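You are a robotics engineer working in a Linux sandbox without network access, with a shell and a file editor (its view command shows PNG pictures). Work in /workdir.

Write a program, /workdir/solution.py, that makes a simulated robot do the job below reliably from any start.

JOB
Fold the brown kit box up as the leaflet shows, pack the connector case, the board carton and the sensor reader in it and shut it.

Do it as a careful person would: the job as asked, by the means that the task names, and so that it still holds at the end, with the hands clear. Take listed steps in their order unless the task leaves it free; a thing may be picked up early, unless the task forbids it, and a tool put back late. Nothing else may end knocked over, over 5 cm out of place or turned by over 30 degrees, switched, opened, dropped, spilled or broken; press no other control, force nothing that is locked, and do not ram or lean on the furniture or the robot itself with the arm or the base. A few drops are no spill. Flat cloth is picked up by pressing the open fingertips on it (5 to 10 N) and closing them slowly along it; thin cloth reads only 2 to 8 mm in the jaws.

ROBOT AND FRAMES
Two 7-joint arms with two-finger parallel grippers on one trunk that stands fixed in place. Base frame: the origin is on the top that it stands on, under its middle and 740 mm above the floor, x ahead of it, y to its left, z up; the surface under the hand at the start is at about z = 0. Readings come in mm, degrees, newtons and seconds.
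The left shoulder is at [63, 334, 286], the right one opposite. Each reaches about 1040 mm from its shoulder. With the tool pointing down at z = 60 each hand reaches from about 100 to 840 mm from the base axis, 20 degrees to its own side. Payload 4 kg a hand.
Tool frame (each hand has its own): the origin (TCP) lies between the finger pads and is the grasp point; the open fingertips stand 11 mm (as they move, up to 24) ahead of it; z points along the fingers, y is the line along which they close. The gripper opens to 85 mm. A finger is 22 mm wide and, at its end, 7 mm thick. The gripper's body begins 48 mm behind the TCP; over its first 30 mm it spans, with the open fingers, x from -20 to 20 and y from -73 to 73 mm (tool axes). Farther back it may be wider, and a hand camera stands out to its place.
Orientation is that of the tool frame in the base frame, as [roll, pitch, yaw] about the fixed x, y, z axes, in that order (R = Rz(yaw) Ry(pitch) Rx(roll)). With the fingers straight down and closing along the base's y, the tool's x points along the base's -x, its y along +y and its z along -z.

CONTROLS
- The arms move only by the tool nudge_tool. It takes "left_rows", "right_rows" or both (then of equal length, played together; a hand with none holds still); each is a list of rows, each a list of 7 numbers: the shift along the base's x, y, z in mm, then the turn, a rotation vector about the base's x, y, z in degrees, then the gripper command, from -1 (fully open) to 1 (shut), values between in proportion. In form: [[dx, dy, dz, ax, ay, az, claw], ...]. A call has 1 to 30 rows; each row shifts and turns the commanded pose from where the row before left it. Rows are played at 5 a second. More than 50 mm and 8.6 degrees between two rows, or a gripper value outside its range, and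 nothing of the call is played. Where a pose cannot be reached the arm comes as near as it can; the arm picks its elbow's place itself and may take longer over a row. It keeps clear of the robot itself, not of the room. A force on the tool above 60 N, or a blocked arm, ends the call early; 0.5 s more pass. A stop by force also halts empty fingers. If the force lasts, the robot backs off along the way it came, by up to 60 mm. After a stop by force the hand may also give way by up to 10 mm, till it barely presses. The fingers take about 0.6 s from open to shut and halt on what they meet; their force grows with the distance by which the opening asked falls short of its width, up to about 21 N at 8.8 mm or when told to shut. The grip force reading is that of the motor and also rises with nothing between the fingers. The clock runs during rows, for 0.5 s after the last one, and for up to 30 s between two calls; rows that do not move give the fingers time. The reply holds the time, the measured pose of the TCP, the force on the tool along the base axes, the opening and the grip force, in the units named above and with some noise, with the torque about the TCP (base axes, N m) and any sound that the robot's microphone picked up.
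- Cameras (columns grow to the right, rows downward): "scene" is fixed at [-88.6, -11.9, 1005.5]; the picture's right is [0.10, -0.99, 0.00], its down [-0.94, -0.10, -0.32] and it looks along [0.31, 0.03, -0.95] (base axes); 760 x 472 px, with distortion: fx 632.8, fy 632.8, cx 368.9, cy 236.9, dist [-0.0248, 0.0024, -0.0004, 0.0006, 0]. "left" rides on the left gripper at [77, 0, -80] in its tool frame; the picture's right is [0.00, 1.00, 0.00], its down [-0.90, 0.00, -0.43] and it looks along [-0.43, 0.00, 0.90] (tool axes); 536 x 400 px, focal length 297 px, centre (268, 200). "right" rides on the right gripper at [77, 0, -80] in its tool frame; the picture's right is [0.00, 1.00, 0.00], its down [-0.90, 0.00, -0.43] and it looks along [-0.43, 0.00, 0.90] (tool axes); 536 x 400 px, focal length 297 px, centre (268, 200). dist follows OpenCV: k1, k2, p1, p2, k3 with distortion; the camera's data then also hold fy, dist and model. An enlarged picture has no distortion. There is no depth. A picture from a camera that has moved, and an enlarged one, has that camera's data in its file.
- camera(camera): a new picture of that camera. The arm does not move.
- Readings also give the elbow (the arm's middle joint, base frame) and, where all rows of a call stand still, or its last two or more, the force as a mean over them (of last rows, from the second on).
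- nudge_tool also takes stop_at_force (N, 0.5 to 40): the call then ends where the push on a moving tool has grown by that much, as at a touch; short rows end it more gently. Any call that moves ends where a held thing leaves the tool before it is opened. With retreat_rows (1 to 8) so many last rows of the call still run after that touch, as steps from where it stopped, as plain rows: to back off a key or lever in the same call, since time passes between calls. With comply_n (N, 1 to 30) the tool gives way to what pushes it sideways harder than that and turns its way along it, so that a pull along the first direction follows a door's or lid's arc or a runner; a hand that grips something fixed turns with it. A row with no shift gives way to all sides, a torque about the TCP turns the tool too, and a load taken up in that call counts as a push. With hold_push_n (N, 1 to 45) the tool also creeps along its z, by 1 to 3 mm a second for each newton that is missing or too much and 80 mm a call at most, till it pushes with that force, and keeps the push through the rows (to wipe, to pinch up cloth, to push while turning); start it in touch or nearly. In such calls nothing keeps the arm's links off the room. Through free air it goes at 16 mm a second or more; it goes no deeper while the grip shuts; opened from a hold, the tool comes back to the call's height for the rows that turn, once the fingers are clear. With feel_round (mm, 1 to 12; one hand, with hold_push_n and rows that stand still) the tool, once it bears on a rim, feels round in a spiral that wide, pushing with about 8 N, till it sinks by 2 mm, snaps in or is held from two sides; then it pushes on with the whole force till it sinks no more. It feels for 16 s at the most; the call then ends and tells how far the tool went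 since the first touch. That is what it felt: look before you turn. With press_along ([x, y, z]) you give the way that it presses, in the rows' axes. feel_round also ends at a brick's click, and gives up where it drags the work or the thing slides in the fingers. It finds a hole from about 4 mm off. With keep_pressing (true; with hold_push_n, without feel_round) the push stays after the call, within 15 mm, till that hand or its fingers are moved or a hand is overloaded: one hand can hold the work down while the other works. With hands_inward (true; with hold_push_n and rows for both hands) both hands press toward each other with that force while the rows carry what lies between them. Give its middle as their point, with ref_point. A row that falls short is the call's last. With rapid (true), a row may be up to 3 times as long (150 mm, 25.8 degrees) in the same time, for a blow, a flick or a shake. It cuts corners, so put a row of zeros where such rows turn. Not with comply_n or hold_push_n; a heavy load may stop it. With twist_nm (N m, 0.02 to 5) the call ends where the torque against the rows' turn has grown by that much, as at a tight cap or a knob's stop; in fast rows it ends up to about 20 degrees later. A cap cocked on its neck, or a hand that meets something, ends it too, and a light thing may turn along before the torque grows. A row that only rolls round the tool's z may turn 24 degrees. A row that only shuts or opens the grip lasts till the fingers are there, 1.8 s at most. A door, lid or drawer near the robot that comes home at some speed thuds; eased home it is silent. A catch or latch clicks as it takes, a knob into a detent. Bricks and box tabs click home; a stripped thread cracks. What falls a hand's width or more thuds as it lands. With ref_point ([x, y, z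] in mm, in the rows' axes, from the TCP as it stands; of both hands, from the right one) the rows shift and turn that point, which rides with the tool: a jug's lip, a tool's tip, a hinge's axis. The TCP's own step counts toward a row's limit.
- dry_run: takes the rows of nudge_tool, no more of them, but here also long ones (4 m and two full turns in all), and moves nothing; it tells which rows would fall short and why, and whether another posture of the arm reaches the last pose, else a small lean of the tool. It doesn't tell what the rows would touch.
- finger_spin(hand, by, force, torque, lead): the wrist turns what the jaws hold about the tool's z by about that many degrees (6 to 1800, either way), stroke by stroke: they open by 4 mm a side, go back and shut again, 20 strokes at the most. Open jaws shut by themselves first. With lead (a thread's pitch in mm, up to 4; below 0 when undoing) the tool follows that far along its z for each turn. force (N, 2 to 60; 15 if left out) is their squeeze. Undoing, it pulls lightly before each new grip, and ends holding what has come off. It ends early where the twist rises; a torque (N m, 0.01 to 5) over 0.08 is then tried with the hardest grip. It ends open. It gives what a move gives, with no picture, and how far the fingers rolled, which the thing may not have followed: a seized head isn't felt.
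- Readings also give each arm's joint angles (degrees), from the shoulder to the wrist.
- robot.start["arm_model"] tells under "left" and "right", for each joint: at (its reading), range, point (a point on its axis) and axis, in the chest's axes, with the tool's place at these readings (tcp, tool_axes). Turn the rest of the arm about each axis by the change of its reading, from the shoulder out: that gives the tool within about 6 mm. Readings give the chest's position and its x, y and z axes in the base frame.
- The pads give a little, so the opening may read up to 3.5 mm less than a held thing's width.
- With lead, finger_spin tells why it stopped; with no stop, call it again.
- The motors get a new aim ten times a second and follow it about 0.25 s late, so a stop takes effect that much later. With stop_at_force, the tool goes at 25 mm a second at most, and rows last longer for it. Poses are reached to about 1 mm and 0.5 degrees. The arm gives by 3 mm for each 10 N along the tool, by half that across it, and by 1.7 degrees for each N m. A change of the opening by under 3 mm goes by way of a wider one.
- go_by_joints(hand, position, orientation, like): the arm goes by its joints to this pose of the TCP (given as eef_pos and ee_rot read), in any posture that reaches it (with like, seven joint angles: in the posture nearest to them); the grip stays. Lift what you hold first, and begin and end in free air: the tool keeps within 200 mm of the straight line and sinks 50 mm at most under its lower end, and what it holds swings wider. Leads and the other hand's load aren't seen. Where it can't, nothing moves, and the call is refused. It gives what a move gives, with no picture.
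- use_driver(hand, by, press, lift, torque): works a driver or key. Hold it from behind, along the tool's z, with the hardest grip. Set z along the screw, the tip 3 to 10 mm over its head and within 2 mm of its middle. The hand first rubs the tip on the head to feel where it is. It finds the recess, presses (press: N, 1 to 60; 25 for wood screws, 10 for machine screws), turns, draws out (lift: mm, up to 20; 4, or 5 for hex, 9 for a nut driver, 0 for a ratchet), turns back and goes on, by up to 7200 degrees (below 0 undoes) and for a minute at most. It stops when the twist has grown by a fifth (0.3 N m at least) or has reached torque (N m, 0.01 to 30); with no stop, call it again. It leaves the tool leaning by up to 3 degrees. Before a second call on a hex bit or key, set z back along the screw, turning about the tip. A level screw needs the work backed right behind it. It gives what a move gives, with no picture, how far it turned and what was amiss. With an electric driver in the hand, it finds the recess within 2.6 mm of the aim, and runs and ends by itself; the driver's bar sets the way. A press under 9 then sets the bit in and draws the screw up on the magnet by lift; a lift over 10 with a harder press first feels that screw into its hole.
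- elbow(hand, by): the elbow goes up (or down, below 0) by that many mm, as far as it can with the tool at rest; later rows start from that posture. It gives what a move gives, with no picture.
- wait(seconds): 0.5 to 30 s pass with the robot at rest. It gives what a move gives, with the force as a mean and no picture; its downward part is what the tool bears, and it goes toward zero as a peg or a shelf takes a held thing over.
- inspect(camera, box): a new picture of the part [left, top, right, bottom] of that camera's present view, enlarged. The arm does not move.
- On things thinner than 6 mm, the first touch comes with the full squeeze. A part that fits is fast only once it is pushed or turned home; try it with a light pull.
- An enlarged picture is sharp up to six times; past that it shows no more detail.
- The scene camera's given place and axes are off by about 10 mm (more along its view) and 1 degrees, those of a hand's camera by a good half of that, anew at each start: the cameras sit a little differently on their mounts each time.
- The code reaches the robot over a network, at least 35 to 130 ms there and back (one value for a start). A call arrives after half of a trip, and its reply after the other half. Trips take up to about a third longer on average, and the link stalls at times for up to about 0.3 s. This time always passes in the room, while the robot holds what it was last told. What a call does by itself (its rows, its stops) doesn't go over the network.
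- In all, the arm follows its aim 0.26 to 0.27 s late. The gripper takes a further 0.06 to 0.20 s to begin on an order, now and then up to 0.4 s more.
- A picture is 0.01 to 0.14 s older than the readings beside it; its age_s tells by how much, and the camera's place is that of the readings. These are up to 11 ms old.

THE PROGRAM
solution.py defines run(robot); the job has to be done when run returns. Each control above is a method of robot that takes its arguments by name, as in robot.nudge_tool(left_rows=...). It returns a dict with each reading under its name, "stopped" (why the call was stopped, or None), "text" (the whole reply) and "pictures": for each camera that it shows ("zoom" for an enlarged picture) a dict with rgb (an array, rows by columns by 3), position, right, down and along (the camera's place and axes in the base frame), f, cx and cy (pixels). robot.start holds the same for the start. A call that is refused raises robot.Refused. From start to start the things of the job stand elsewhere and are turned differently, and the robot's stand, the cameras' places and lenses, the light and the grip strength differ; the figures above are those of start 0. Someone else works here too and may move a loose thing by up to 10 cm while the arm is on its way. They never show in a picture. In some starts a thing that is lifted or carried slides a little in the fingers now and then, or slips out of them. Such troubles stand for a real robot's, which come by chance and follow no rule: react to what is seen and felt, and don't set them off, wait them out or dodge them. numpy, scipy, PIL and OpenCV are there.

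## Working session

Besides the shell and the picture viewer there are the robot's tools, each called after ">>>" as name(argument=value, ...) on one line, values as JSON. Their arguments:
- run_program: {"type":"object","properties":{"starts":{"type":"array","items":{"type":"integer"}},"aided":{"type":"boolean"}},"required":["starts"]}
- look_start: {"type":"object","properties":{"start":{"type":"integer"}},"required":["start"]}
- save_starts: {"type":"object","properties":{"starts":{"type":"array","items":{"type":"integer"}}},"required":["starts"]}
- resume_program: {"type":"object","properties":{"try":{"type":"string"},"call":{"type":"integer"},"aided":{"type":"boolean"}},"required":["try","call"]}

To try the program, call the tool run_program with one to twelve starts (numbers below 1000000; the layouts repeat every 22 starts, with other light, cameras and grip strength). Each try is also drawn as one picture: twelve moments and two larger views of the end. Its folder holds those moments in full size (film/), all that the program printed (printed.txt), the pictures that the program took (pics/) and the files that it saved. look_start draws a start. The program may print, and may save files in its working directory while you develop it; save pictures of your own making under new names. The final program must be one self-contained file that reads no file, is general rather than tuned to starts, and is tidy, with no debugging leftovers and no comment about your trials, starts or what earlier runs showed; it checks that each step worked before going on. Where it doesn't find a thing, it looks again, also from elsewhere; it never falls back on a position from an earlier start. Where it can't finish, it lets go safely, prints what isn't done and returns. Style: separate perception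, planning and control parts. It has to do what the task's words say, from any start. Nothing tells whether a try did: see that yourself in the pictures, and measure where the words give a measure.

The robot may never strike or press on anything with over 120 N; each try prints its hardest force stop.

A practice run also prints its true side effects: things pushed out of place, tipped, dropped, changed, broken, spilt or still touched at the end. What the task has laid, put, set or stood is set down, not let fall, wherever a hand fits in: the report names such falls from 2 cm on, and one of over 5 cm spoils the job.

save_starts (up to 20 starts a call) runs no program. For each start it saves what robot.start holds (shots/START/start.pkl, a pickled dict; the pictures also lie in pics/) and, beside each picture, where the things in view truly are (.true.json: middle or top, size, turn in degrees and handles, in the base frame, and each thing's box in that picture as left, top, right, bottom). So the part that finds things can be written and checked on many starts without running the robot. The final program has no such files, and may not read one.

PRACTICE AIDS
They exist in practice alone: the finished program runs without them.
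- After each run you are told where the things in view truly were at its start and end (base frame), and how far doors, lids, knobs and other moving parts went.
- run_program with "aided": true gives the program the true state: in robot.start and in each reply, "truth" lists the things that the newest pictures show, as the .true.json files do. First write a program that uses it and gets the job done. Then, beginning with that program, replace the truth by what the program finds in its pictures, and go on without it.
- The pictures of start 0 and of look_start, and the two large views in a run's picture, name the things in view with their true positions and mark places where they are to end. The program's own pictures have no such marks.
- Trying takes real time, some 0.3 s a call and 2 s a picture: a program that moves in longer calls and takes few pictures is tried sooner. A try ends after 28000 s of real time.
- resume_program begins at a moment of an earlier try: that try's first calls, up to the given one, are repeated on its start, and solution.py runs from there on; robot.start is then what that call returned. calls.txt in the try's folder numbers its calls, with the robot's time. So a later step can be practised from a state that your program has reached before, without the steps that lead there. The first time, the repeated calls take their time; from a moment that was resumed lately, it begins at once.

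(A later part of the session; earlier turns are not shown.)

```bash
cd /workdir; cat fin/e_rig.py fin/g_job.py
```

```text
# --------------------------------------------------------------------------
# Control
# --------------------------------------------------------------------------

def claw(opening):
    return float(np.clip(1 - 2 * opening / FULL_OPENING, -1, 1))


class Rig:
    """Moves the hands along waypoints and keeps track of what they were last told."""

    def __init__(self, robot, room):
        self.robot, self.room, self.reply, self.sounds = robot, room, robot.start, []
        self.aim = {hand: self.measured(hand) for hand in HANDS}
        self.sag = {hand: np.zeros(3) for hand in HANDS}  # from the controller's aim to ours

    def measured(self, hand):
        R = Rotation.from_euler("xyz", self.reply[hand + "_ee_rot"], degrees=True).as_matrix()
        width = float(np.clip(self.reply[hand + "_width"], 0, FULL_OPENING))
        return Pose(np.array(self.reply[hand + "_eef_pos"], float), R, width)

    def force(self, hand):
        return np.array(self.reply[hand + "_ft_force"], float)

    def joints(self):
        return {hand: np.array(self.reply[hand + "_joint angles"], float) for hand in HANDS}

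    def widths(self):
        return {hand: self.measured(hand).w for hand in HANDS}

    def call(self, name, **arguments):
        try:
            reply = getattr(self.robot, name)(**arguments)
        except self.robot.Refused as refusal:
            raise Fault(f"{name} was refused: {refusal}") from refusal
        if "left_eef_pos" in reply:
            self.reply = reply
        self.sounds += [word for line in reply["text"].splitlines() if "heard" in line for word in re.findall(r"\w+", line)]
        return reply

    def view(self, hand):
        picture = self.call("camera", camera=hand)["pictures"][hand]
        return View(hand, picture, self.room.body(self.joints(), self.widths()))

    def trim(self, *hands):
        """Count the next rows from where the hands truly are, which makes up for the arms' sag."""
        for hand in hands:
            self.sag[hand] = self.sag[hand] + self.measured(hand).p - self.aim[hand].p
            self.aim[hand] = self.measured(hand)._replace(w=self.aim[hand].w)

    def restart(self):
        """After a stop the controller aims at where the hands are."""
        for hand in HANDS:
            pose = self.measured(hand)
            self.aim[hand] = Pose(pose.p + self.sag[hand], pose.R, self.aim[hand].w)

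    def go(self, ways, step=39.0, settle=0, **options):
        """Play waypoints (a pose or a list of them for each hand), step mm a row, then settle rows at rest."""
        ways = {hand: [way] if isinstance(way, Pose) else list(way) for hand, way in ways.items()}
        rows = subdivide({hand: self.aim[hand] for hand in ways}, ways, step)
        self.play({hand: poses + poses[-1:] * settle for hand, poses in rows.items()}, **options)

    def play(self, rows, carrying=False, **options):
        """Card that brushes both fingers counts as a held thing, so its leaving only matters when carrying."""
        while rows:
            steps = {}
            for hand, poses in rows.items():
                poses = [self.aim[hand]] + poses[:MAX_ROWS]
                steps[hand + "_rows"] = [[*map(float, b.p - a.p), *map(float, turn_vector(b.R @ a.R.T)), claw(b.w)]
                                         for a, b in zip(poses, poses[1:])]
            reply = self.call("nudge_tool", **steps, **options)
            self.aim.update({hand: poses[:MAX_ROWS][-1] for hand, poses in rows.items()})
            if reply["stopped"] or "out of reach" in reply["text"]:
                self.restart()
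                row = re.search(r"row (\d+)", reply["stopped"] or "")
                if carrying or not row or "left the tool" not in reply["stopped"]:
                    raise Fault(reply["stopped"] or "a pose was out of reach")
                done = min(int(row.group(1)), len(next(iter(rows.values())))) - 1
                first = subdivide(self.aim, {hand: [poses[done]] for hand, poses in rows.items()}, 20.0)
                rows = {hand: first[hand] + poses[done + 1:] for hand, poses in rows.items()}
            else:
                rows = {hand: poses[MAX_ROWS:] for hand, poses in rows.items() if poses[MAX_ROWS:]}

    def press(self, hand, force):
        """Press down with a hand and keep that up until it moves again."""
        still = [[0.0] * 6 + [claw(self.aim[hand].w)]] * 5
        self.call("nudge_tool", **{hand + "_rows": still}, hold_push_n=force, press_along=[0, 0, -1], keep_pressing=True)

    def swing(self, hand, pose, q):
        """Move one arm by its joints."""
        self.call("go_by_joints", hand=hand, position=[float(a) for a in pose.p], like=[float(a) for a in q],
                  orientation=[float(a) for a in Rotation.from_matrix(pose.R).as_euler("xyz", degrees=True)])
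        self.aim[hand], self.sag[hand] = pose._replace(w=self.aim[hand].w), np.zeros(3)
        if self.reply["stopped"]:
            self.restart()
            raise Fault(self.reply["stopped"])

    def forecast(self, ways):
        return self.room.forecast(subdivide(self.aim, ways, 39.0), self.joints(), self.widths())

    def fly(self, goals, spare=0.0, lowest=0.0):
        """Take the hands through free air to the goals, the right elbow by spare mm more off the lamp."""
        room = self.room
        heights = {hand: max(lowest, flying_height(room.box, hand, self.aim[hand], goals.get(hand, self.aim[hand]))) for hand in HANDS}

        def aloft(hand, pose):
            return raised(pose, max(0.0, heights[hand] + 24 - pose.p[2]))

        def risen(hand):
            """Straight above where a hand is; stood upright if its wrist would meet something."""
            pose = aloft(hand, self.aim[hand])
            upright = pose._replace(R=tool_axes(cam_and_lean(pose.R)[0], room.arms[hand].ease(pose.p)))
            return max(pose, upright, key=lambda goal: min(0, *self.forecast({hand: [goal]})[:2]))
        up = {hand: risen(hand) for hand in goals}
        above = {hand: aloft(hand, goal) for hand, goal in goals.items()}
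        postures = {hand: room.posture(hand, pose, spare) for hand, pose in above.items()}
        if any(q is None for q in postures.values()):
            raise Fault("a pose is out of reach")
        direct = {hand: [up[hand], above[hand], goals[hand]] for hand in goals}
        slack, clearance, q = self.forecast(direct)
        if slack > 2 and clearance > 5 and all(np.abs(q[h] - postures[h])[[0, 2]].max() < 6 for h in goals):
            return self.go(direct, settle=1)
        if any(up[hand].p[2] > self.aim[hand].p[2] + 2 for hand in goals):
            self.go(up)
        widths = {hand: max(self.aim[hand].w, goals.get(hand, self.aim[hand]).w) for hand in HANDS}
        for hand, pose, q in route(room, self.joints(), self.aim, above, widths, heights, spare):
            self.swing(hand, pose, q)
        self.go(goals, settle=1)

    def lift(self, *hands, by=45.0):
        self.go({hand: [raised(self.aim[hand], 9), raised(self.aim[hand], by)] for hand in hands}, 20)

    def lower(self, hand, goal):
        """Take what a hand holds down till it bears, a little past the goal at the most; tell how far above that it is."""
        with contextlib.suppress(Fault):
            self.go({hand: raised(goal, -4)}, 5, carrying=True, stop_at_force=4)
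        return self.aim[hand].p[2] - goal.p[2]

    def withdraw(self):
        """Let go of whatever is in the fingers, and lift the hands that are low as far as they go freely."""
        for hand in HANDS:
            width = self.measured(hand).w
            if width > self.aim[hand].w + 3:
                with contextlib.suppress(Fault):
                    self.go({hand: self.aim[hand]._replace(w=min(width + 8, FULL_OPENING))}, settle=3)
        for hand in sorted(HANDS, key=lambda hand: self.force(hand)[2]):
            if self.aim[hand].p[2] < 150:
                with contextlib.suppress(Fault):
                    self.go({hand: raised(self.aim[hand], 60)}, 5, stop_at_force=25)


# --------------------------------------------------------------------------
# The job
# --------------------------------------------------------------------------

SURVEY_PLACES = [((250, 170), (250, -110)), ((260, 300), (260, -10)), ((220, 90), (220, -200))]  # of the two hands
SURVEY_TURNS = [((180, 180), 8), ((-90, 90), 0), ((0, 0), 0)]  # the camera side of each hand, and their lean
BASE_MIDDLE, LID_MIDDLE = (0, 0, 0), (0, 120, 0)

# least: the angles that show it done; outcomes: how the card may stand after it; hidden: no picture can show all of it
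Fold = namedtuple("Fold", "what skill arguments place target least outcomes hidden", defaults=[False])


def wall_folds():
    for side in SIDES:
        name = f"{side} side"
        yield Fold(f"fold up the {name}", Folder.crease, [name], FOLDING_PLACE, BASE_MIDDLE, {name: 82},
                   [{name: 87, f"{side} front ear": -39, f"{side} back ear": -39}])
    for name in EARS:
        yield Fold(f"fold in the {name}", Folder.ear, [name], FOLDING_PLACE, BASE_MIDDLE, {name: 73},
                   [{name: 82, PANELS[name].parent: 80}])
    for side in SIDES:
        name = f"{side} side"
        yield Fold(f"stand the {name} upright", Folder.stand, [name], FOLDING_PLACE, BASE_MIDDLE, {name: 83}, [{name: 87}])
    rolled, *sprung = (dict(zip(ROOF, angles)) for angles in ((89, 80, 99), (51, 57, 33), (36, 1, 1), (60, 27, 16)))
    held = {f"{side} {part}": 89 for side in SIDES for part in ("side", "front ear")}
    yield Fold("roll the front wall over the ears", Folder.roll_front, [], FOLDING_PLACE, BASE_MIDDLE, {"front wall": 83},
               [{**rolled, **held}] + sprung, hidden=True)


def lid_folds():
    for name, least, rest in (("far wing", 84, 88), ("flap", 38, 55), ("near wing", 84, 88)):
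        yield Fold(f"fold the lid's {name}", Folder.crease, [name], PACKING_PLACE, LID_MIDDLE, {name: least}, [{name: rest}])
    yield Fold("raise the back wall", Folder.back_wall, [], PACKING_PLACE, BASE_MIDDLE, {"back wall": 28},
               [{"back wall": 41, "lid": 0}])


SHUT = Fold("shut the lid and tuck its flap in", Folder.shut, [], PACKING_PLACE, BASE_MIDDLE, {"back wall": 80, "lid": 85},
            [{"back wall": 87, "lid": 91, "flap": 88}, {"back wall": 45, "lid": 35, "flap": 55}])


class Job:
    def __init__(self, robot):
        self.room, self.sight = Room(robot.start), Sight()
        self.rig = Rig(robot, self.room)
        self.failed_grips = []

    def stages(self):
        """What there is to do, in its order."""
        def folding(folds):
            return [(fold.what, functools.partial(self.fold, fold)) for fold in folds]
        return ([("find the things", self.begin), ("make room for the folding", self.line_up)]
                + folding(wall_folds()) + folding(lid_folds())
                + [(f"pack the {name}", functools.partial(self.pack, name)) for name in ITEMS] + folding([SHUT]))

    def attempt(self, motion, *arguments):
        """Tell whether a motion went as planned; if not, the hands are let free."""
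        try:
            motion(*arguments)
        except Fault as fault:
            print("A motion failed:", fault)
            self.rig.withdraw()
            return False
        return True

    # Looking

    def views(self, hands):
        return self.sight.adjusted([self.rig.view(hand) for hand in hands])

    def begin(self):
        self.rig.go({hand: pose._replace(p=np.array([min(pose.p[0], x), pose.p[1], max(pose.p[2], 290)]))
                     for (hand, pose), x in zip(self.rig.aim.items(), (400, 290))})
        views = self.survey()
        leaflet, _ = find_leaflet(views)
        self.room.leaflet = Frame(*leaflet.world((-3, 0, 0))[:2], leaflet.yaw)
        self.room.bench_end = find_bench_end(views) or self.room.bench_end

    def survey(self, outcomes=()):
        """Look over the bench from above, and from other places too till everything is found."""
        rig, sight, views = self.rig, self.sight, []
        missing = ["box"]
        for places in SURVEY_PLACES:
            for cams, lean in SURVEY_TURNS:
                poses = {hand: Pose(np.array([*place, 290.0]), tool_axes(cam, (lean, 0)), FULL_OPENING)
                         for hand, place, cam in zip(HANDS, places, cams)}
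                self.attempt(rig.fly, poses, 0, 260)
                views += [rig.view(hand) for hand in HANDS]
            if sight.find_box(sight.adjusted(views), outcomes):
                self.room.box = Shape(sight.box, sight.angles).points
                missing = sight.follow_items(views)
                if not missing:
                    return views
        raise Fault(f"not found: {', '.join(missing)}")

    def look(self, box, target, outcomes=()):
        """Look with both hands at a point of the box, which should be in that frame; search for what is not seen."""
        rig, sight = self.rig, self.sight
        self.room.box = np.vstack([Shape(box, angles).points for angles in sight.guesses(outcomes)])
        self.attempt(rig.fly, {hand: lookout(self.room, hand, rig.aim[hand], box.world(target)) for hand in HANDS})
        views = self.views(HANDS)
        if not sight.follow_box(views, outcomes, box) or sight.follow_items(views):
            self.survey(outcomes)
        self.room.box = Shape(sight.box, sight.angles).points

    def confirm(self, hands):
        if self.sight.has_moved(self.views(hands)):
            raise Fault("the box is not where it was")

    def folder(self):
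        return Folder(self.rig, self.sight.box, self.sight.angles, self.confirm)

    # The items

    def obstacles(self, name):
        sight = self.sight
        return np.vstack([box_spheres(sight.box, sight.angles)]
                         + [item_spheres(each, frame) for each, frame in sight.items.items() if each != name])

    def pick_and_place(self, name, grip, stages):
        """Take a last look at an item from just above it, move it, and see where it has come to lie."""
        rig, sight, start = self.rig, self.sight, stages[0].frame
        rig.go({grip.hand: raised(holding(grip, stages[0], approach_opening(grip)), 24)}, 25, 1)
        seen, likeness = sight.measure_item(self.views([grip.hand]), name, start.centre)
        if likeness < 0.4 or not alike(seen, start, 10, 10):
            raise Fault(f"the {name} is not where it was")
        seen = Frame(*seen.centre[:2], start.yaw + wrap(seen.yaw - start.yaw, 180))
        move_item(rig, grip, [stage._replace(frame=seen) for stage in stages[:2]] + stages[2:])
        sight.items[name] = stages[-1].frame
        sight.follow_item(self.views([grip.hand]), name)
        if sight.items[name] is None:
            raise Fault(f"the {name} is not where it was put")

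    def carry(self, name, goals, hands, cams):
        """Try to move an item to one of the goals; tell whether there was a way."""
        sight = self.sight
        start = Stage(sight.items[name], sight.floor(sight.items[name].centre))
        for _ in range(8):
            options = grip_options(self.room, name, start, goals, hands, cams, self.failed_grips)
            plan = plan_move(self.room, name, start, options, sight.box, self.obstacles(name))
            if plan is None:
                break
            grip, stages = plan
            above = raised(holding(grip, start, approach_opening(grip)), 70)
            if not self.attempt(self.rig.fly, {grip.hand: above, other(grip.hand): RESTS[other(grip.hand)]}, grip.spare):
                self.failed_grips.append(grip)
                continue
            if not self.attempt(self.pick_and_place, name, grip, stages):
                self.failed_grips.append(grip)
                sight.items[name] = None
                self.survey()
            return True
        return False

    def park(self, name, way=(), own_side=False):
        frame = self.sight.items[name]
        hands = [nearer_hand(frame)] if own_side else HANDS
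        places = [Stage(place, 0.0) for place in free_parking(self.room, name, FOLDING_PLACE, way, self.obstacles(name))
                  if nearer_hand(place) in hands and not alike(place, frame, 15, 15)]
        return self.carry(name, places, hands, (90, -90, 0, 180))

    def line_up(self):
        """While the blank is flat, lay the items where they are easy to pack from, the farthest first."""
        sight = self.sight
        for name in 2 * sorted(ITEMS, key=lambda name: -np.linalg.norm(sight.items[name].centre)):
            if not any(alike(sight.items[name], place, 30, 90) for place in PARKING[:3]):
                self.park(name, [sight.box] + plan_carry(self.room, sight.box, FOLDING_PLACE).frames, own_side=True)

    def is_packed(self, name):
        return self.sight.angles["front wall"] > 60 and is_inside(self.sight.box, name, self.sight.items[name])

    def clear(self, way=()):
        """Move the items that lie where the blank or the fingers have to go."""
        for _ in range(8):
            hindering = [name for name, frame in self.sight.items.items() if not self.is_packed(name)
                         and min(spare_room(FOLDING_PLACE, way, point) for point in item_points(name, frame, 0, 6)[::3]) < 6]
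            if not hindering:
                return
            if not any(self.park(name, way) for name in hindering):
                break
        raise Fault("an item is in the way")

    def pack(self, name):
        sight = self.sight
        cams = (0, 180) if name == LAST_ITEM else (90, -90)  # it goes between the others, held by its ends
        for _ in range(6):
            if self.is_packed(name):
                return
            if not (self.carry(name, [Stage(slot(sight.box, name, sight.items), CARD)], HANDS, cams) or self.park(name)):
                raise Fault(f"the {name} is out of reach")
            self.look(sight.box, BASE_MIDDLE)
        if not self.is_packed(name):
            raise Fault(f"the {name} is not in the box")

    # The box

    def bring(self, place):
        """Slide the box to a working place: by its wings while they are flat, later by its front wall."""
        sight = self.sight
        for _ in range(5):
            if sight.box.apart(place, 100) < 14:
                return
            if sight.angles["front wall"] > 83:
                moved = self.attempt(self.folder().drag, place)
            else:
                self.clear([sight.box] + plan_carry(self.room, sight.box, place).frames)
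                moved = self.attempt(self.folder().slide, plan_carry(self.room, sight.box, place))
            self.look(place if moved else sight.box, (0, 45, 0))
        raise Fault("the box cannot be brought to where both hands reach it")

    def fold(self, fold):
        """Use a skill till the pictures show it done; each repeat makes a little less do."""
        sight = self.sight
        for leeway in (0, 2, 4, 6, 8):
            self.bring(fold.place)
            self.clear()
            felt_right = self.attempt(fold.skill, self.folder(), *fold.arguments)
            self.look(sight.box, fold.target, fold.outcomes)
            looks_right = all(sight.angles[name] >= least - leeway for name, least in fold.least.items())
            if looks_right and (felt_right or not fold.hidden or leeway > 2):
                return
        raise Fault("the card does not stay where it should")


def run(robot):
    job = Job(robot)
    stages = job.stages()
    for k, (_, stage) in enumerate(stages):
        try:
            stage()
        except Fault as fault:
            job.rig.withdraw()
            print(f"Stopped: {fault}. Not done: {'; '.join(what for what, _ in stages[k:])}.")
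            return
    print("The box is folded, packed and shut.")
```

```bash
cd /workdir; cat fin/f_skills.py
```

```text
Hold = namedtuple("Hold", "at cam lean")  # where a hand presses the card down, in the box's axes
Crease = namedtuple("Crease", "hand along cam lean radii angle hold")  # along: at the lift and at the end of the bend
Ear = namedtuple("Ear", "hand cam bias hold")

CREASES = {  # card keeps little more than half of a bend, so each is bent far past its place
    "far side": Crease(RIGHT, (-20, -40), 180, (2, 0), (0.76, 0.76), 164, Hold((-40, 20), 180, (-6, 12))),
    "near side": Crease(RIGHT, (32, 42), 0, (0, 0), (0.76, 0.76), 164, Hold((40, 10), 0, (14, 12))),
    "far wing": Crease(LEFT, (160, 160), 180, (0, 8), (0.76, 1.2), 166, Hold((-45, 115), 0, (-8, -8))),
    "near wing": Crease(LEFT, (-160, -160), 180, (0, -8), (0.76, 1.2), 166, Hold((45, 140), -45, (15, 0))),
    "flap": Crease(LEFT, (-20, -20), 90, (8, 0), (0.76, 0.76), 112, Hold((-30, 110), -45, (0, -10)))}
ON_INNER_WALL = Hold((50, -120), -45, (15, 0))
EARS = {"far front ear": Ear(RIGHT, -45, 0, Hold((0, 120), 135, (8, 8))),
        "near front ear": Ear(LEFT, -135, 0, ON_INNER_WALL),
        "near back ear": Ear(LEFT, -25, -8, ON_INNER_WALL),
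        "far back ear": Ear(LEFT, 45, 0, ON_INNER_WALL)}
ON_BASE = Hold((-3, 20), 90, (10, 31))
ROOF = {"front wall": 90, "wall top": 80, "inner wall": 12}  # with the inner wall lying level on the ears
ROLL_V = -53.5  # the middle of the rolled front wall
ON_ROLL = Hold((-56, ROLL_V), 90, (-15, 22))


class Folder:
    """The hands' work on the box as it was last seen; confirm(hand) raises a Fault if it has moved since."""

    def __init__(self, rig, box, angles, confirm):
        self.rig, self.box, self.angles, self.confirm = rig, box, angles, confirm

    def holding(self, hold, height):
        return self.box.tip((*hold.at, height), hold.cam, hold.lean)

    def hover(self, poses, spare=0.0):
        self.rig.fly(poses, spare)
        self.confirm(list(poses))

    def engage(self, hand, hold, way, force, spare=0.0):
        """Bring a hand down its way of three poses, and the other one onto the card, which it then presses down."""
        rig, holder = self.rig, other(hand)
        self.hover({holder: self.holding(hold, 55), hand: way[0]}, spare)
        rig.go({holder: self.holding(hold, 9), hand: way[1]}, 20, 1)
        rig.trim(*HANDS)
        if rig.force(holder)[2] > 6:
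            raise Fault("the holding hand came down on something")
        self.confirm(HANDS)
        rig.go({holder: self.holding(hold, 3 - force / 2.3), hand: way[2]}, 5, 1)
        rig.press(holder, force)

    def slide(self, carry):
        """Clamp the blank by the edges of its wings and slide it."""
        rig = self.rig

        def poses(frame, clear, height):
            return clamp(rig.room, frame, carry.grips, clear, height)
        self.hover(poses(self.box, 8, 55), carry.spare)
        rig.go(poses(self.box, 8, 8), 20, 1)
        rig.trim(*HANDS)
        self.confirm(HANDS)
        rig.go(poses(self.box, 8, 0), 3)
        rig.go(poses(self.box, -4.5, 0), 3, 1)
        if (rig.force(RIGHT) - rig.force(LEFT)) @ self.box.axes[:, 0] < 4:
            raise Fault("the blank is not between the hands")
        way = [poses(frame, -4.5, 0.5) for frame in carry.frames]
        rig.go({hand: [pair[hand] for pair in way] for hand in HANDS}, 15, 1)
        rig.go(poses(carry.frames[-1], 6, 1), 4)
        rig.lift(*HANDS)

    def crease(self, name):
        """Lift a panel by pushing on its free edge, and bend it over."""
        rig, box, panel, how = self.rig, self.box, PANELS[name], CREASES[name]
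        out, across, hand = heading(panel.out), heading(panel.out + 90), how.hand
        outline = np.array(panel.outline)
        hinge = panel.hinge @ out[:2]
        length, width = (outline @ out[:2]).max() - hinge, np.ptp(outline @ across[:2])
        shift, preload, sink = 0.0, 6.0, 1.5

        def finger(reach, height, along=how.along[0]):
            return box.tip(out * (hinge + shift + reach + PAD_HALF_WIDTH) + across * along + UP * height, how.cam, how.lean)

        def over(a):
            radius = length * np.interp(a, (125, 160), how.radii)
            return finger(polar(radius, a)[0] + polar(CREASE_Z, a)[1],
                          polar(min(radius, length), a)[1] + CREASE_Z - polar(CREASE_Z, a)[0], np.interp(a, (60, 100), how.along))
        self.engage(hand, how.hold, [finger(length + 7, z) for z in (55, 6, -1)], 30)
        if self.angles[name] < 12:
            reach = length - 4
            for _ in range(4):
                rig.go({hand: finger(reach, -sink)}, 4, 1)
                missing = 4.0 * width / length - rig.force(hand) @ box.axes @ out
                if missing < 1.5:
                    break
                reach -= np.clip(missing / 1.8, 1, 4)
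                sink += np.clip(rig.measured(hand).p[2] - finger(reach, 0).p[2], 0, 2)
            else:
                raise Fault("the finger met no edge")
            preload = (rig.measured(hand).p - rig.aim[hand].p) @ box.axes @ out
            shift = reach + preload - length + 0.5
            rig.go({hand: [finger(polar(length, a)[0] - preload, 1 - sink + polar(0.9 * length, a)[1]) for a in range(5, 30, 5)]
                    + [finger(length + 2, polar(0.9 * length, 25)[1] - 6), finger(length + 3, 0.5 - sink / 2)]}, 6)
        low = polar(length, 8)[1] + sink / 2
        rig.go({hand: [finger(polar(length, a)[0] - preload * np.interp(a, (8, 60), (0.95, 0.2)), polar(length, a)[1] - low)
                       for a in (8, 13, 20, 28, 36, 44, 52, 60)]}, 6)
        if self.angles[name] < 45 and rig.force(hand) @ box.axes @ out < 0.8:
            raise Fault("the edge slipped off the finger")
        rig.go({hand: [over(a) for a in np.linspace(70, how.angle, 7)]}, 6)
        for _ in range(3):
            high = rig.measured(hand).p[2] - over(how.angle).p[2]
            if high < 1 or rig.force(hand)[2] > 35:
                break
            rig.go({hand: raised(rig.aim[hand], -min(1.3 * high, 7))}, 4)
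        rig.go({hand: [rig.aim[hand]] * 4 + [over(a) for a in np.linspace(how.angle, 65, 6)[1:]]}, 12)
        rig.lift(*HANDS)

    def ear(self, name):
        """Sweep an ear round its upright hinge, low down and leaning away from it."""
        rig, how = self.rig, EARS[name]
        s, t, R = SIDES[name.split()[0]], ENDS[name.split()[1]], tool_axes(how.cam)

        def finger(a, height=5.0, off=0.0):
            cos, sin = polar(1.0, a)
            along, normal = np.array([-s * sin, t * cos, 0]), np.array([s * cos, t * sin, 0])
            support = PAD_HALF_WIDTH * abs(normal @ R[:, 0]) + PAD_THICKNESS * abs(normal @ R[:, 1])
            point = [s * 78, t * SIDE_V, height] + np.interp(a, (0, 90), (35, 31)) * along + (CREASE_Z + support + off) * normal
            return self.box.tip(point, how.cam, (np.interp(a, (-10, 15), (0, 7)) * normal + how.bias * along)[:2])
        first = np.clip(self.angles[name] + 4, -55, -35)
        self.engage(how.hand, how.hold, [finger(first, z, 9) for z in (55, 9, 5)], 22, 20)
        rig.go({how.hand: [finger(a) for a in np.linspace(first, 70, 9)]}, 9)
        rig.go({how.hand: [finger(a) for a in np.linspace(70, 155 if t > 0 else 164, 8)[1:]]}, 8, 3, stop_at_force=15)
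        rig.go({how.hand: [finger(130), finger(95), finger(65), finger(65, 58)]}, 18)
        rig.lift(other(how.hand))

    def stand(self, name):
        """Push a side that has sunk back upright."""
        s = SIDES[name.split()[0]]

        def finger(u, height):
            return self.box.tip((s * u, 25, height), s * 45)
        self.engage(LEFT, ON_INNER_WALL, [finger(106, 58), finger(106, 33), finger(100, 33)], 22)
        self.rig.go({LEFT: finger(86.5, 33)}, 4, 1)
        self.rig.go({LEFT: [finger(100, 33), finger(100, 58)]}, 20)
        self.rig.lift(RIGHT)

    def astride(self, v, z, w=42.0, u=24.0):
        """The fingers across the front wall, with the inner pad's end at v, z."""
        return self.box.tip((u, v - w / 2, z), 0, (np.interp(v, (-130, -60), (16, 6)), 0), w)

    def raise_front(self):
        """Lift the front panels by their side edge, push them upright, and bend the inner wall over the ears."""
        rig = self.rig

        def beside(a, off, z=0.0):
            reach, height = polar(68, a)
            return self.box.tip((71.2 + PAD_HALF_WIDTH + off, -BASE_V - reach, height + z), 0)

        def wall(a):
            reach, height = polar(82, a)
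            return self.astride(-BASE_V - reach - np.interp(a, (20, 90), (4, 8)), height - 14)

        def roof(a):
            reach, height = polar(33, a)
            return self.astride(-BASE_V + reach - polar(8, a)[1], 42.5 + height)
        behind = [self.astride(-BASE_V - 92, z) for z in (80, 14)]
        if self.angles["front wall"] < 20:
            self.engage(RIGHT, ON_BASE, [beside(0, 8, 55), beside(0, 8, 6), beside(0, 6, -1)], 40, 50)
            rig.go({RIGHT: beside(0, -6, -1)}, 4, 1)
            rig.go({RIGHT: [beside(a, -6, -1) for a in (*range(5, 45, 5), 50, 60, 70, 80)]}, 8)
            if rig.force(RIGHT) @ self.box.axes[:, 0] < 2.5:
                raise Fault("the edge slipped off the finger")
            rig.go({RIGHT: [beside(70, -4), beside(60, 10)]}, 15)
            rig.go({RIGHT: [beside(60, 10, 20)] + behind}, 25, 1)
            rig.trim(RIGHT)
        else:
            self.engage(RIGHT, ON_BASE, behind + behind[1:], 40, 50)
        rig.go({RIGHT: [wall(a) for a in range(20, 91, 10)]}, 10)
        rig.go({RIGHT: [roof(a) for a in range(75, -1, -15)]}, 6)

    def regain_front(self):
        """Draw front panels that are already creased back over the ears."""
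        way = []
        for t in np.linspace(0, 1, 7):
            angles = {name: angle + t * max(ROOF.get(name, 0) - angle, 0) for name, angle in self.angles.items()}
            R, shift = placements(Frame(0, 0, 0), angles)["inner wall"]
            way.append(self.astride(*(R @ [0, -129, 0] + shift)[1:]))
        self.engage(RIGHT, ON_BASE, [raised(way[0], z) for z in (40, 16, 8)], 40, 50)
        self.rig.go({RIGHT: way}, 5, stop_at_force=18)

    def squeeze_front(self):
        """Lead the inner wall down with the inner fingertip, while the outer finger backs the front wall."""
        rig = self.rig

        def backing(w, z, u):
            return self.astride(w - BASE_V - 4, z, w, u)
        rig.go({RIGHT: self.astride(-25, 31)}, 5, 1, stop_at_force=18)
        # The pad would stick to the card and curl up, did it not also slide along the wall.
        for way in ([backing(29, 29, 24), backing(29, 24, 14)], backing(25.5, 16, 0), backing(22, 9, -12)):
            rig.go({RIGHT: way}, 5, 1, stop_at_force=22)
        rig.go({RIGHT: backing(16, 11, -12)}, 4)
        for pull in (5, 8, 11):  # the fingers alone are too weak to draw the tabs over the floor
            rig.go({RIGHT: [self.pinching(14, 0, -12, pull / 2), self.pinching(16, 0, -12, pull)]}, 2, 1)
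            rig.go({RIGHT: self.pinching(13, 0, -12)}, 3, 1)
            if rig.measured(RIGHT).w < 12:
                break

    def latch_front(self):
        """Push the pinched inner wall down till its tabs click; if need be again, and with the other hand too."""
        rig = self.rig
        rig.go({RIGHT: self.pinching(-2, 0, -12)}, 3, 1)
        if "click" not in rig.sounds:
            rig.go({RIGHT: self.pinching(5, 14, -12)}, 4, 2)
            rig.go({RIGHT: [self.pinching(12, 14, 40), self.pinching(12, 0, 40)]}, 6, 3)
            rig.go({RIGHT: self.pinching(-3, 0, 40)}, 3, 1)
        if "click" not in rig.sounds:
            rig.go({LEFT: [self.holding(ON_BASE, 58), self.holding(ON_ROLL, 58), self.holding(ON_ROLL, 44)]}, 20)
            rig.go({LEFT: self.holding(ON_ROLL, 26)}, 3, 2)

    def roll_front(self):
        """Roll the inner wall in over the ears, and push its tabs into their slots."""
        rig = self.rig
        rig.sounds.clear()
        if self.angles["front wall"] > 82:
            self.engage(RIGHT, ON_BASE, [self.pinching(z, 35, -12) for z in (60, 50, 50)], 40, 50)
            rig.go({RIGHT: [self.pinching(13, 35, -12), self.pinching(13, 0, -12)]}, 5, 3, stop_at_force=18)
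        else:
            (self.raise_front if self.angles["wall top"] < 25 else self.regain_front)()
            self.squeeze_front()
        if 6 < rig.measured(RIGHT).w < 12:
            self.latch_front()
        along = self.box.local(rig.aim[RIGHT].p)[0]
        rig.go({RIGHT: [self.pinching(9, 0, along), self.astride(-19, 9, 50, along)]}, 3, 3)
        rig.lift(RIGHT, by=70)
        rig.lift(LEFT)
        if "click" not in rig.sounds:
            raise Fault("the tabs did not click home")

    def pinching(self, height, w, u=0.0, pull=0.0, box=None):
        return (box or self.box).tip((u, ROLL_V - pull, height), 0, (6, 0), w)

    def drag(self, goal):
        """Pinch the rolled front wall and draw the box to the goal."""
        rig = self.rig
        rig.fly({LEFT: RESTS[LEFT]})
        self.hover({RIGHT: self.pinching(58, 26)}, 30)
        rig.go({RIGHT: self.pinching(22, 26)}, 12, 1)
        rig.trim(RIGHT)
        rig.go({RIGHT: self.pinching(22, 0)}, 5, 3)
        if rig.measured(RIGHT).w < 4:
            raise Fault("the front wall is not in the fingers")
        rig.go({RIGHT: self.pinching(22, 0, box=goal)}, 12, 1)
        rig.go({RIGHT: self.pinching(22, 26, box=goal)}, 5, 3)
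        rig.lift(RIGHT)

    def back_wall(self):
        """Raise the lid by a wing, then push it from behind till the back wall stands against the ears."""
        rig, box, hinge = self.rig, self.box, np.array([0, BASE_V, CREASE_Z])

        def on_wing(a, w, height=9.0):
            pose, R = tip_pose((LID_U, 158, height), tool_axes(90, (0, 27)), w), turn([a, 0, 0])
            return box.place(Pose(hinge + R @ (pose.p - hinge), R @ pose.R, w))

        def behind(a):
            lean = np.interp(a, (30, 90), (8, 0)), np.interp(a, (30, 120), (0, 8))
            if a <= 90:
                v, z = polar(143.6, a)
                v, z = v + 1.5 - np.interp(a, (70, 90), (35, 0)) * np.tan(np.radians(lean[1])), max(z - 35, 12)
            else:
                v, z = np.add(polar(68, a), polar(1.5, a - 90)) + [0, 40.5]
            return box.tip((0, BASE_V + v + PAD_HALF_WIDTH, z - 3), 90, lean)
        hold, start = Hold((0, 0), -90, (13, -24)), box.tip((0, 234, 95), 90, (8, 0))
        if self.angles["back wall"] + self.angles["lid"] < 10:
            self.engage(LEFT, hold, [on_wing(0, 26, z) for z in (55, 9, 9)], 20)
            rig.go({LEFT: on_wing(0, 0)}, 5, 1)
            rig.go({LEFT: [on_wing(a, 0) for a in range(6, 48, 6)]}, 12)
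            rig.go({LEFT: [on_wing(30, 0), on_wing(18, 0), on_wing(18, 26), on_wing(18, 26, 50)]}, 20)
            rig.go({LEFT: [start, raised(start, -83)]})
            rig.trim(LEFT)
        else:
            self.engage(LEFT, hold, [start, raised(start, -83), raised(start, -83)], 20)
        rig.go({LEFT: [behind(a) for a in range(12, 103, 10)]}, 12, 2)
        rig.go({LEFT: [behind(a) for a in range(90, 30, -10)] + [raised(start, -50)]}, 25)
        rig.lift(RIGHT, by=60)

    def corner(self, v, z, cam, across, tilt, w, toward, side=0):
        """The pose whose fingertip corner farthest toward (v, z) lies at v, z; side picks the finger on that side in v."""
        R = turn([-tilt, 0, 0]) @ tool_axes(cam, (across, 0))
        ys = [s * y for s in (-1, 1) if side * s * R[1, 1] >= 0 for y in (w / 2, w / 2 + PAD_THICKNESS)]
        corners = np.array([(x, y, finger_length(w)) for x in (-PAD_HALF_WIDTH, PAD_HALF_WIDTH) for y in ys]) @ R.T
        best = corners[np.argmax(corners[:, 1:] @ toward)]
        return self.box.place(Pose(np.array([-corners[:, 0].mean(), v - best[1], z - best[2]]), R, w))

    def shut(self):
        """The left hand leads the lid down and backs the box, while the right one tucks the flap in."""
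        rig, span = self.rig, 62.0

        def edge(v, z, tilt=-20):
            return self.corner(v, z, -90, 13, tilt, 0, (1, -1))

        def behind(a):
            if a <= 60:
                v, z = polar(143.6, a)
                return self.corner(BASE_V + v - 10, z - 22, 0, 16, 38, span, (-1, 0), -1)
            v, z = polar(np.interp(a, (60, 90), (118, 94)), a)
            return self.corner(BASE_V + v + 1.5, z + 1.5, 0, 14, 40, span, (-1, 0), -1)

        def on_lid(a):
            (v, z), (out, rise) = polar(55, 90 + a), polar(1.5, a)
            return self.corner(BASE_V + v + out, 40.5 + z + rise, 0, 12, 42, span, (-out, -rise), -1)

        def fork(a, off=0.0):
            """One finger behind the back wall, the other on the lid."""
            tilt = np.interp(a, (52, 90), (42, 14))
            v, (cos, sin) = 59.0 - polar(span, tilt)[0], polar(1.0, a)
            return self.corner(v, 40.5 + ((BASE_V - v) * cos + 1.5 + off) / sin, 0, 12, tilt, span, (0.3, -1), -1)
        rear = self.box.local(Shape(self.box, self.angles).points)[:, 1].max()
        ready = self.corner(max(rear + 14, 175), 45, 0, 16, 38, span, (-1, 0), -1)
        self.hover({RIGHT: edge(-45, 68), LEFT: raised(ready, 80)}, 45)
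        rig.go({RIGHT: edge(-45, 53), LEFT: ready}, 20, 1)
        rig.trim(*HANDS)
        rig.go({RIGHT: edge(-45, 39)}, 5)
        rig.press(RIGHT, 25)
        rig.go({LEFT: [behind(a) for a in range(30, 91, 10)]}, 12)
        rig.go({LEFT: [on_lid(a) for a in (10, 20, 30, 40, 46)] + [fork(52)]}, 8, 1)
        if rig.force(LEFT)[2] > 6:
            raise Fault("a wing caught on a side")
        rig.go({RIGHT: raised(rig.aim[RIGHT], 14)}, 5)
        rig.go({RIGHT: [edge(-64, 60), edge(-64, 113), edge(-43, 113), edge(-43, 104)]}, 20, 1)
        rig.trim(RIGHT)
        for a, z, tilt in ((53, 97, -20), (56, 86, -20), (60, 76, -20), (65, 66, -18), (71, 55, -15), (77, 45, -12)):
            rig.go({RIGHT: edge(-43, z, tilt), LEFT: fork(a, 0.5)}, 4)
        rig.go({LEFT: fork(80)}, 3)
        rig.go({RIGHT: edge(-53, 46, -12)}, 3)
        rig.go({LEFT: fork(87)}, 3, 1)
        rig.go({RIGHT: [edge(-53, 65, -12), edge(-36, 65, -25)]}, 15)
        rig.go({RIGHT: edge(-36, 44, -25)}, 5, 1)
        rig.lift(LEFT, by=50)
        rig.lift(RIGHT, by=50)


def move_item(rig, grip, stages):
    """From just above the first stage, pick an item up and set it down, by touch, at the last."""
    hand, wide, tight = grip.hand, approach_opening(grip), grip.width - 12

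    def carry(way):
        rig.go({hand: [holding(grip, stage, tight) for stage in way]}, 20, 1, carrying=True)
        if rig.measured(hand).w < grip.width - 7:
            raise Fault("the item slipped out")
        rig.trim(hand)
    rig.trim(hand)
    rig.go({hand: holding(grip, stages[0], wide)}, 8, 1, stop_at_force=12)
    rig.go({hand: holding(grip, stages[0], tight)}, settle=3)
    if abs(rig.measured(hand).w - grip.width + 1.5) > 4.5:
        raise Fault("the item is not in the fingers")
    try:
        carry(stages[1:-1])
        if rig.lower(hand, holding(grip, stages[-1], tight)) > ITEM_HEIGHT + 6:
            carry(stages[-2:0:-1])
            raise Fault("the item came down on a wall")
    except Fault:
        if rig.measured(hand).w > grip.width - 7:
            rig.lower(hand, raised(rig.aim[hand], holding(grip, Stage(stages[0].frame, 0), tight).p[2] - rig.aim[hand].p[2]))
        raise
    rig.go({hand: rig.aim[hand]._replace(w=grip.width + 5)}, settle=3)
    rig.lift(hand, by=60)
```

```bash
cd /workdir; cat fin/x_dev.py fin/y_log.py sum.sh sec.sh dry.sh mkfin.sh; sed -n 354,364p <(cat fin/a_geom.py fin/b_see.py)
```

```text
# ---- dev only ----
import os, sys, time, pickle, traceback
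np.set_printoptions(precision=1, suppress=True, linewidth=200)
REAL = '/runs/' in os.getcwd()
_log = open('log.txt', 'w') if REAL else sys.stdout
_print = print
def print(*a, **k): _print(*a, **k, file=_log); _log.flush()
T0 = time.time(); I = lambda a: ' '.join('%d' % round(x) for x in a)
TN = {n: 'brown kit box ' + n.replace('far', 'right').replace('near', 'left').replace('wing', 'lid wing').replace('flap', 'lid flap') for n in PANELS}
AB = {n: ''.join(w[0] for w in n.split()) for n in PANELS}; AB.update({'front wall': 'FW', 'back wall': 'BW', 'wall top': 'WT', 'inner wall': 'IW', 'lid': 'L', 'flap': 'F'})
class D: truth = {}; n = 0; tag = ''; job = None; last = {}; worst = {}
def note(r):
    for t in r.get('truth') or []: D.truth[t['name']] = dict(t, n=D.n)
def tframe(name): t = D.truth[name]; return Frame(*t['centre'][:2], t['yaw'])
def tangles(): return {n: D.truth[TN[n]]['now'] if TN[n] in D.truth else 0.0 for n in PANELS}
def changes():
    if 'brown kit box' not in D.truth: return ''
    now = {AB[n]: '%d' % round(a) for n, a in tangles().items()}
    for k, n in (('box', 'brown kit box'), *((n[:4], n) for n in ITEMS)):
        if n in D.truth: t = D.truth[n]; now[k] = '(%s y%d%s)' % (I(t['centre']), t['yaw'], ' t%d' % t['tilt'] if t['tilt'] else '')
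    s = ' '.join('%s=%s' % kv for kv in now.items() if D.last.get(kv[0], '0') != kv[1]); D.last = now; return s
def why(room, rows, q, widths):
    q = dict(q); B = {h: room.arms[h].spheres(q[h], widths[h]) for h in HANDS}; worst = (1e9,); ws = (1e9,)
    def g(n, a, b):
        d = np.linalg.norm(a[:, None, :3] - b[None, :, :3], axis=2) - a[:, 3:] - b[:, 3]; k = np.unravel_index(d.argmin(), d.shape)
        return (round(d.min()), n, int(k[0]), int(k[1]))
    for i in range(len(next(iter(rows.values())))):
        for h, P in rows.items():
            a = room.arms[h]; q[h] = a.follow(q[h], P[i])
            if q[h] is None: return (-99, 'noik', h), (-99,)
            B[h] = a.spheres(q[h], P[i].w); s = np.minimum(q[h] - a.limits[:, 0], a.limits[:, 1] - q[h]); ws = min(ws, (round(s.min()), h[0] + 'j%d' % (s.argmin() + 1)))
            worst = min(worst, g(h[0] + '-post', B[h], room.post), g(h[0] + '-col', B[h][:-13], a.column), g(h[0] + '-ocol', B[h], room.arms[other(h)].column),
                        (round((room.off_leaflet(B[h][:, :3]) - B[h][:, 3]).min()), h[0] + '-leaf'), (round(room.clearance(h, B[h])) + .5, h[0] + '-lamp'))
        worst = min(worst, g('l-r', B['left'], B['right']))
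    return worst, ws
def site():
    return next(('%s:%d' % (f.name, f.lineno) for f in traceback.extract_stack()[::-1] if f.name not in
                 ('site', 'call', '_c', '_p', 'play', 'go', 'lift', 'press', 'swing', 'fly', 'view', 'views', '<listcomp>', 'hover', 'lower', '_v')), '')
_call, _play, _view = Rig.call, Rig.play, Rig.view
def _c(s, name, **k):
    r = _call(s, name, **k); D.n += 1; note(r)
    if not REAL or name == 'camera': return r
    known = ('time', 'left_', 'right_', 'chest', 'stops so far', 'right joints', 'left joints', 'hardest')
    extra = [l[:150].split('; the commanded')[0] for l in r['text'].split('\n') if l and not l.startswith(known)]
    F = ['%s F%s w%.0f z%.1f' % (h[0], I(s.force(h)), s.reply[h + '_width'], s.measured(h).p[2] - finger_length(s.measured(h).w)) for h in HANDS if np.linalg.norm(s.force(h)) > 2.5 or h + '_rows' in k]
    print('  #%d t%.0f %s%s' % (D.n, r['time'], site(), ' J' if name == 'go_by_joints' else ''), *F, changes(), *extra)
    return r
def _p(s, rows, **o):
    c, k = why(s.room, rows, s.joints(), s.widths())
    if c[0] < 1 or k[0] < 0.5: print('  !', D.tag, site(), *c, '|', *k)
    _play(s, rows, **o)
def _v(s, hand):
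    if not REAL: s.call('camera', camera=hand); return None
    r = s.call('camera', camera=hand); p = r['pictures'][hand]; sg = D.job.sight
    pickle.dump(dict(pic=p, cam=hand, tag=D.tag, site=site(), n=D.n, q=s.joints(), pose={h: tuple(s.measured(h)) for h in HANDS}, truth=dict(D.truth),
                     mounts=sg.mounts, colours=sg.colours, angles=dict(sg.angles), box=sg.box and (*sg.box.centre[:2], sg.box.yaw)), open('shot%03d.pkl' % D.n, 'wb'))
    return View(hand, p, s.room.body(s.joints(), s.widths()))
Rig.call, Rig.play, Rig.view = _c, _p, _v
_attempt, _init = Job.attempt, Job.__init__
def _a(s, motion, *a):
    if motion.__name__ == 'fly': return _attempt(s, motion, *a)
    D.tag = motion.__name__ + ''.join(' ' + x for x in a if isinstance(x, str))
    print('>', D.tag, '#%d t%.0f real %.0f' % (D.n, s.rig.reply['time'], time.time() - T0)) if REAL else 0; ok = _attempt(s, motion, *a)
    if not REAL and ok: s.rig.robot.effect(motion, a, s)
    return ok
def _i(s, robot):
    if 'arm_model' not in robot.start: robot.start['arm_model'] = pickle.load(open('/workdir/shots/6/start.pkl', 'rb'))['arm_model']
    _init(s, robot); D.job = s; note(robot.start)
Job.attempt, Job.__init__ = _a, _i
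_move = move_item
def move_item(rig, grip, stages):
    print('  move', *grip, 'z%d n%d' % (max(x.z for x in stages), len(stages)), I(stages[0].frame.centre[:2]), '>', I(stages[-1].frame.centre[:2])); _move(rig, grip, stages)
    if not REAL: rig.robot.moved(stages)
def use_truth(s, *a):
    s.box, s.angles = tframe('brown kit box'), tangles()
    s.items.update({n: tframe(n) for n in ITEMS if n in D.truth})
_run = run
def run(robot):
    try: _run(robot)
    except Exception: print(traceback.format_exc()[-900:])
    print('END #%d t%.0f real %.0f' % (D.n, D.job.rig.reply['time'], time.time() - T0), *(['%s=%d' % (AB[n], round(a)) for n, a in tangles().items()] if REAL and D.truth else []))
def ferr(f, n, per=360):
    if f is None: return 'None'
    if n not in D.truth: return '(%s y%d)' % (I(f.centre[:2]), f.yaw)
    t = tframe(n); return '%.1f/%.1f' % (np.linalg.norm((f.centre - t.centre)[:2]), wrap(f.yaw - t.yaw, per))
_fb, _fi, _mi, _fit, _fitem = Sight.follow_box, Sight.follow_item, Sight.measure_item, fit_box, fit_item
def fit_box(*a, **k): D.fit = _fit(*a, **k); return D.fit
def _1(s, views, outcomes, near):
    ok = _fb(s, views, outcomes, near); ta = tangles()
    print('  see', 'box' if ok else 'LOST', ferr(s.box, 'brown kit box'), 'n%d s%.2f' % D.fit[1:], *['%s %d/%d' % (AB[n], s.angles[n], ta[n]) for n in PANELS if any(n in x for x in outcomes)]); return ok
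def _2(s, views, name):
    old = s.items[name]; D.lk = []; _fi(s, views, name)
    if s.items[name] is not old or old is None: print('  see', name[:4], ferr(s.items[name], name, 180), *D.lk)
def _3(s, views, name, near):
    r = _mi(s, views, name, near)
    if sys._getframe(1).f_code.co_name == 'pick_and_place': print('  see low', name[:4], ferr(r[0], name, 180), '%.2f' % r[1])
    else: D.lk.append('%.2f' % r[1])
    return r
_hm = Sight.has_moved
def _4(s, views):
    r = _hm(s, views); print('  see moved' if r else '  see still', 'n%d s%.2f d%.1f' % (*D.fit[1:], D.fit.frame.apart(s.box, 100))); return r
Sight.follow_box, Sight.follow_item, Sight.measure_item, Sight.has_moved = _1, _2, _3, _4
#!/bin/bash
# sum.sh RUN : troubles of each start
for d in runs/$1_start*; do echo "== $d"; awk '/^> /{t=$0; sub(/ real.*/,"",t); k=t; sub(/ #.*/,"",k); if (k==last && k!~/pick/) print "  again " t; last=k} /A motion failed|Stopped|LOST|see moved|None|Traceback|Error|END/{print "  [" k "] " $0}' $d/log.txt | cut -c1-${W:-190}; done
#!/bin/bash
# sec.sh RUN START TAG [n-th] : the log of one attempt
awk -v tag="$3" -v nth="${4:-1}" '/^> /{on=0; if (index($0,"> " tag)==1) {c++; if (c==nth) on=1}} on' runs/$1_start$2/log.txt | sed 's/^ *//; s/ t[0-9]* / /; s/ [a-z_]*:1\([0-9]*\)/ :\1/' | cut -c1-${W:-170}
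#!/bin/bash
cd /workdir; OUT=/tmp/dry.py ./mkfin.sh x_dev.py y_aided.py || exit; export OMP_NUM_THREADS=1 OPENBLAS_NUM_THREADS=1
A=("$@"); H=$(( (${#A[@]}+1)/2 ))
python3 fake.py "${A[@]:0:$H}" > /tmp/a.txt 2>&1 & python3 fake.py "${A[@]:$H}" > /tmp/b.txt 2>&1; wait
cat /tmp/a.txt /tmp/b.txt | grep -v " do:1" | sed 's/^ *//; s/ Not done.*//; s/The box is.*/OK/; s/\.0 / /; s/move left/L/; s/move right/R/; s/Trying again: //; s/ real.*//' | uniq | paste -sd';' | sed 's/;=====/\n==/g' | cut -c1-${W:-600}
#!/bin/bash
# mkfin.sh [extra pieces]: OUT=file overrides solution.py
cd /workdir/fin; O=${OUT:-/workdir/solution.py}; cat [a-g]_*.py "$@" > $O; python3 -c "import ast;ast.parse(open('$O').read())"
        for distance in (2.5, 5.0):
            keep &= np.isinf(self.depth(view, pixels + distance * normals))
        return index[keep], pixels[keep], normals[keep]


def profiles(view, image, pixels, normals, reach):
    """The image along each normal in half pixels, averaged across it, and those offsets."""
    offsets = np.arange(-reach, reach + 0.25, 0.5)
    lines = pixels[:, None] + offsets[:, None] * normals[:, None]
    across = normals[:, None, ::-1] * [1, -1]
    return np.mean([view.sample(image, lines + k * across) for k in (-1.5, 0, 1.5)], axis=0), offsets
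```

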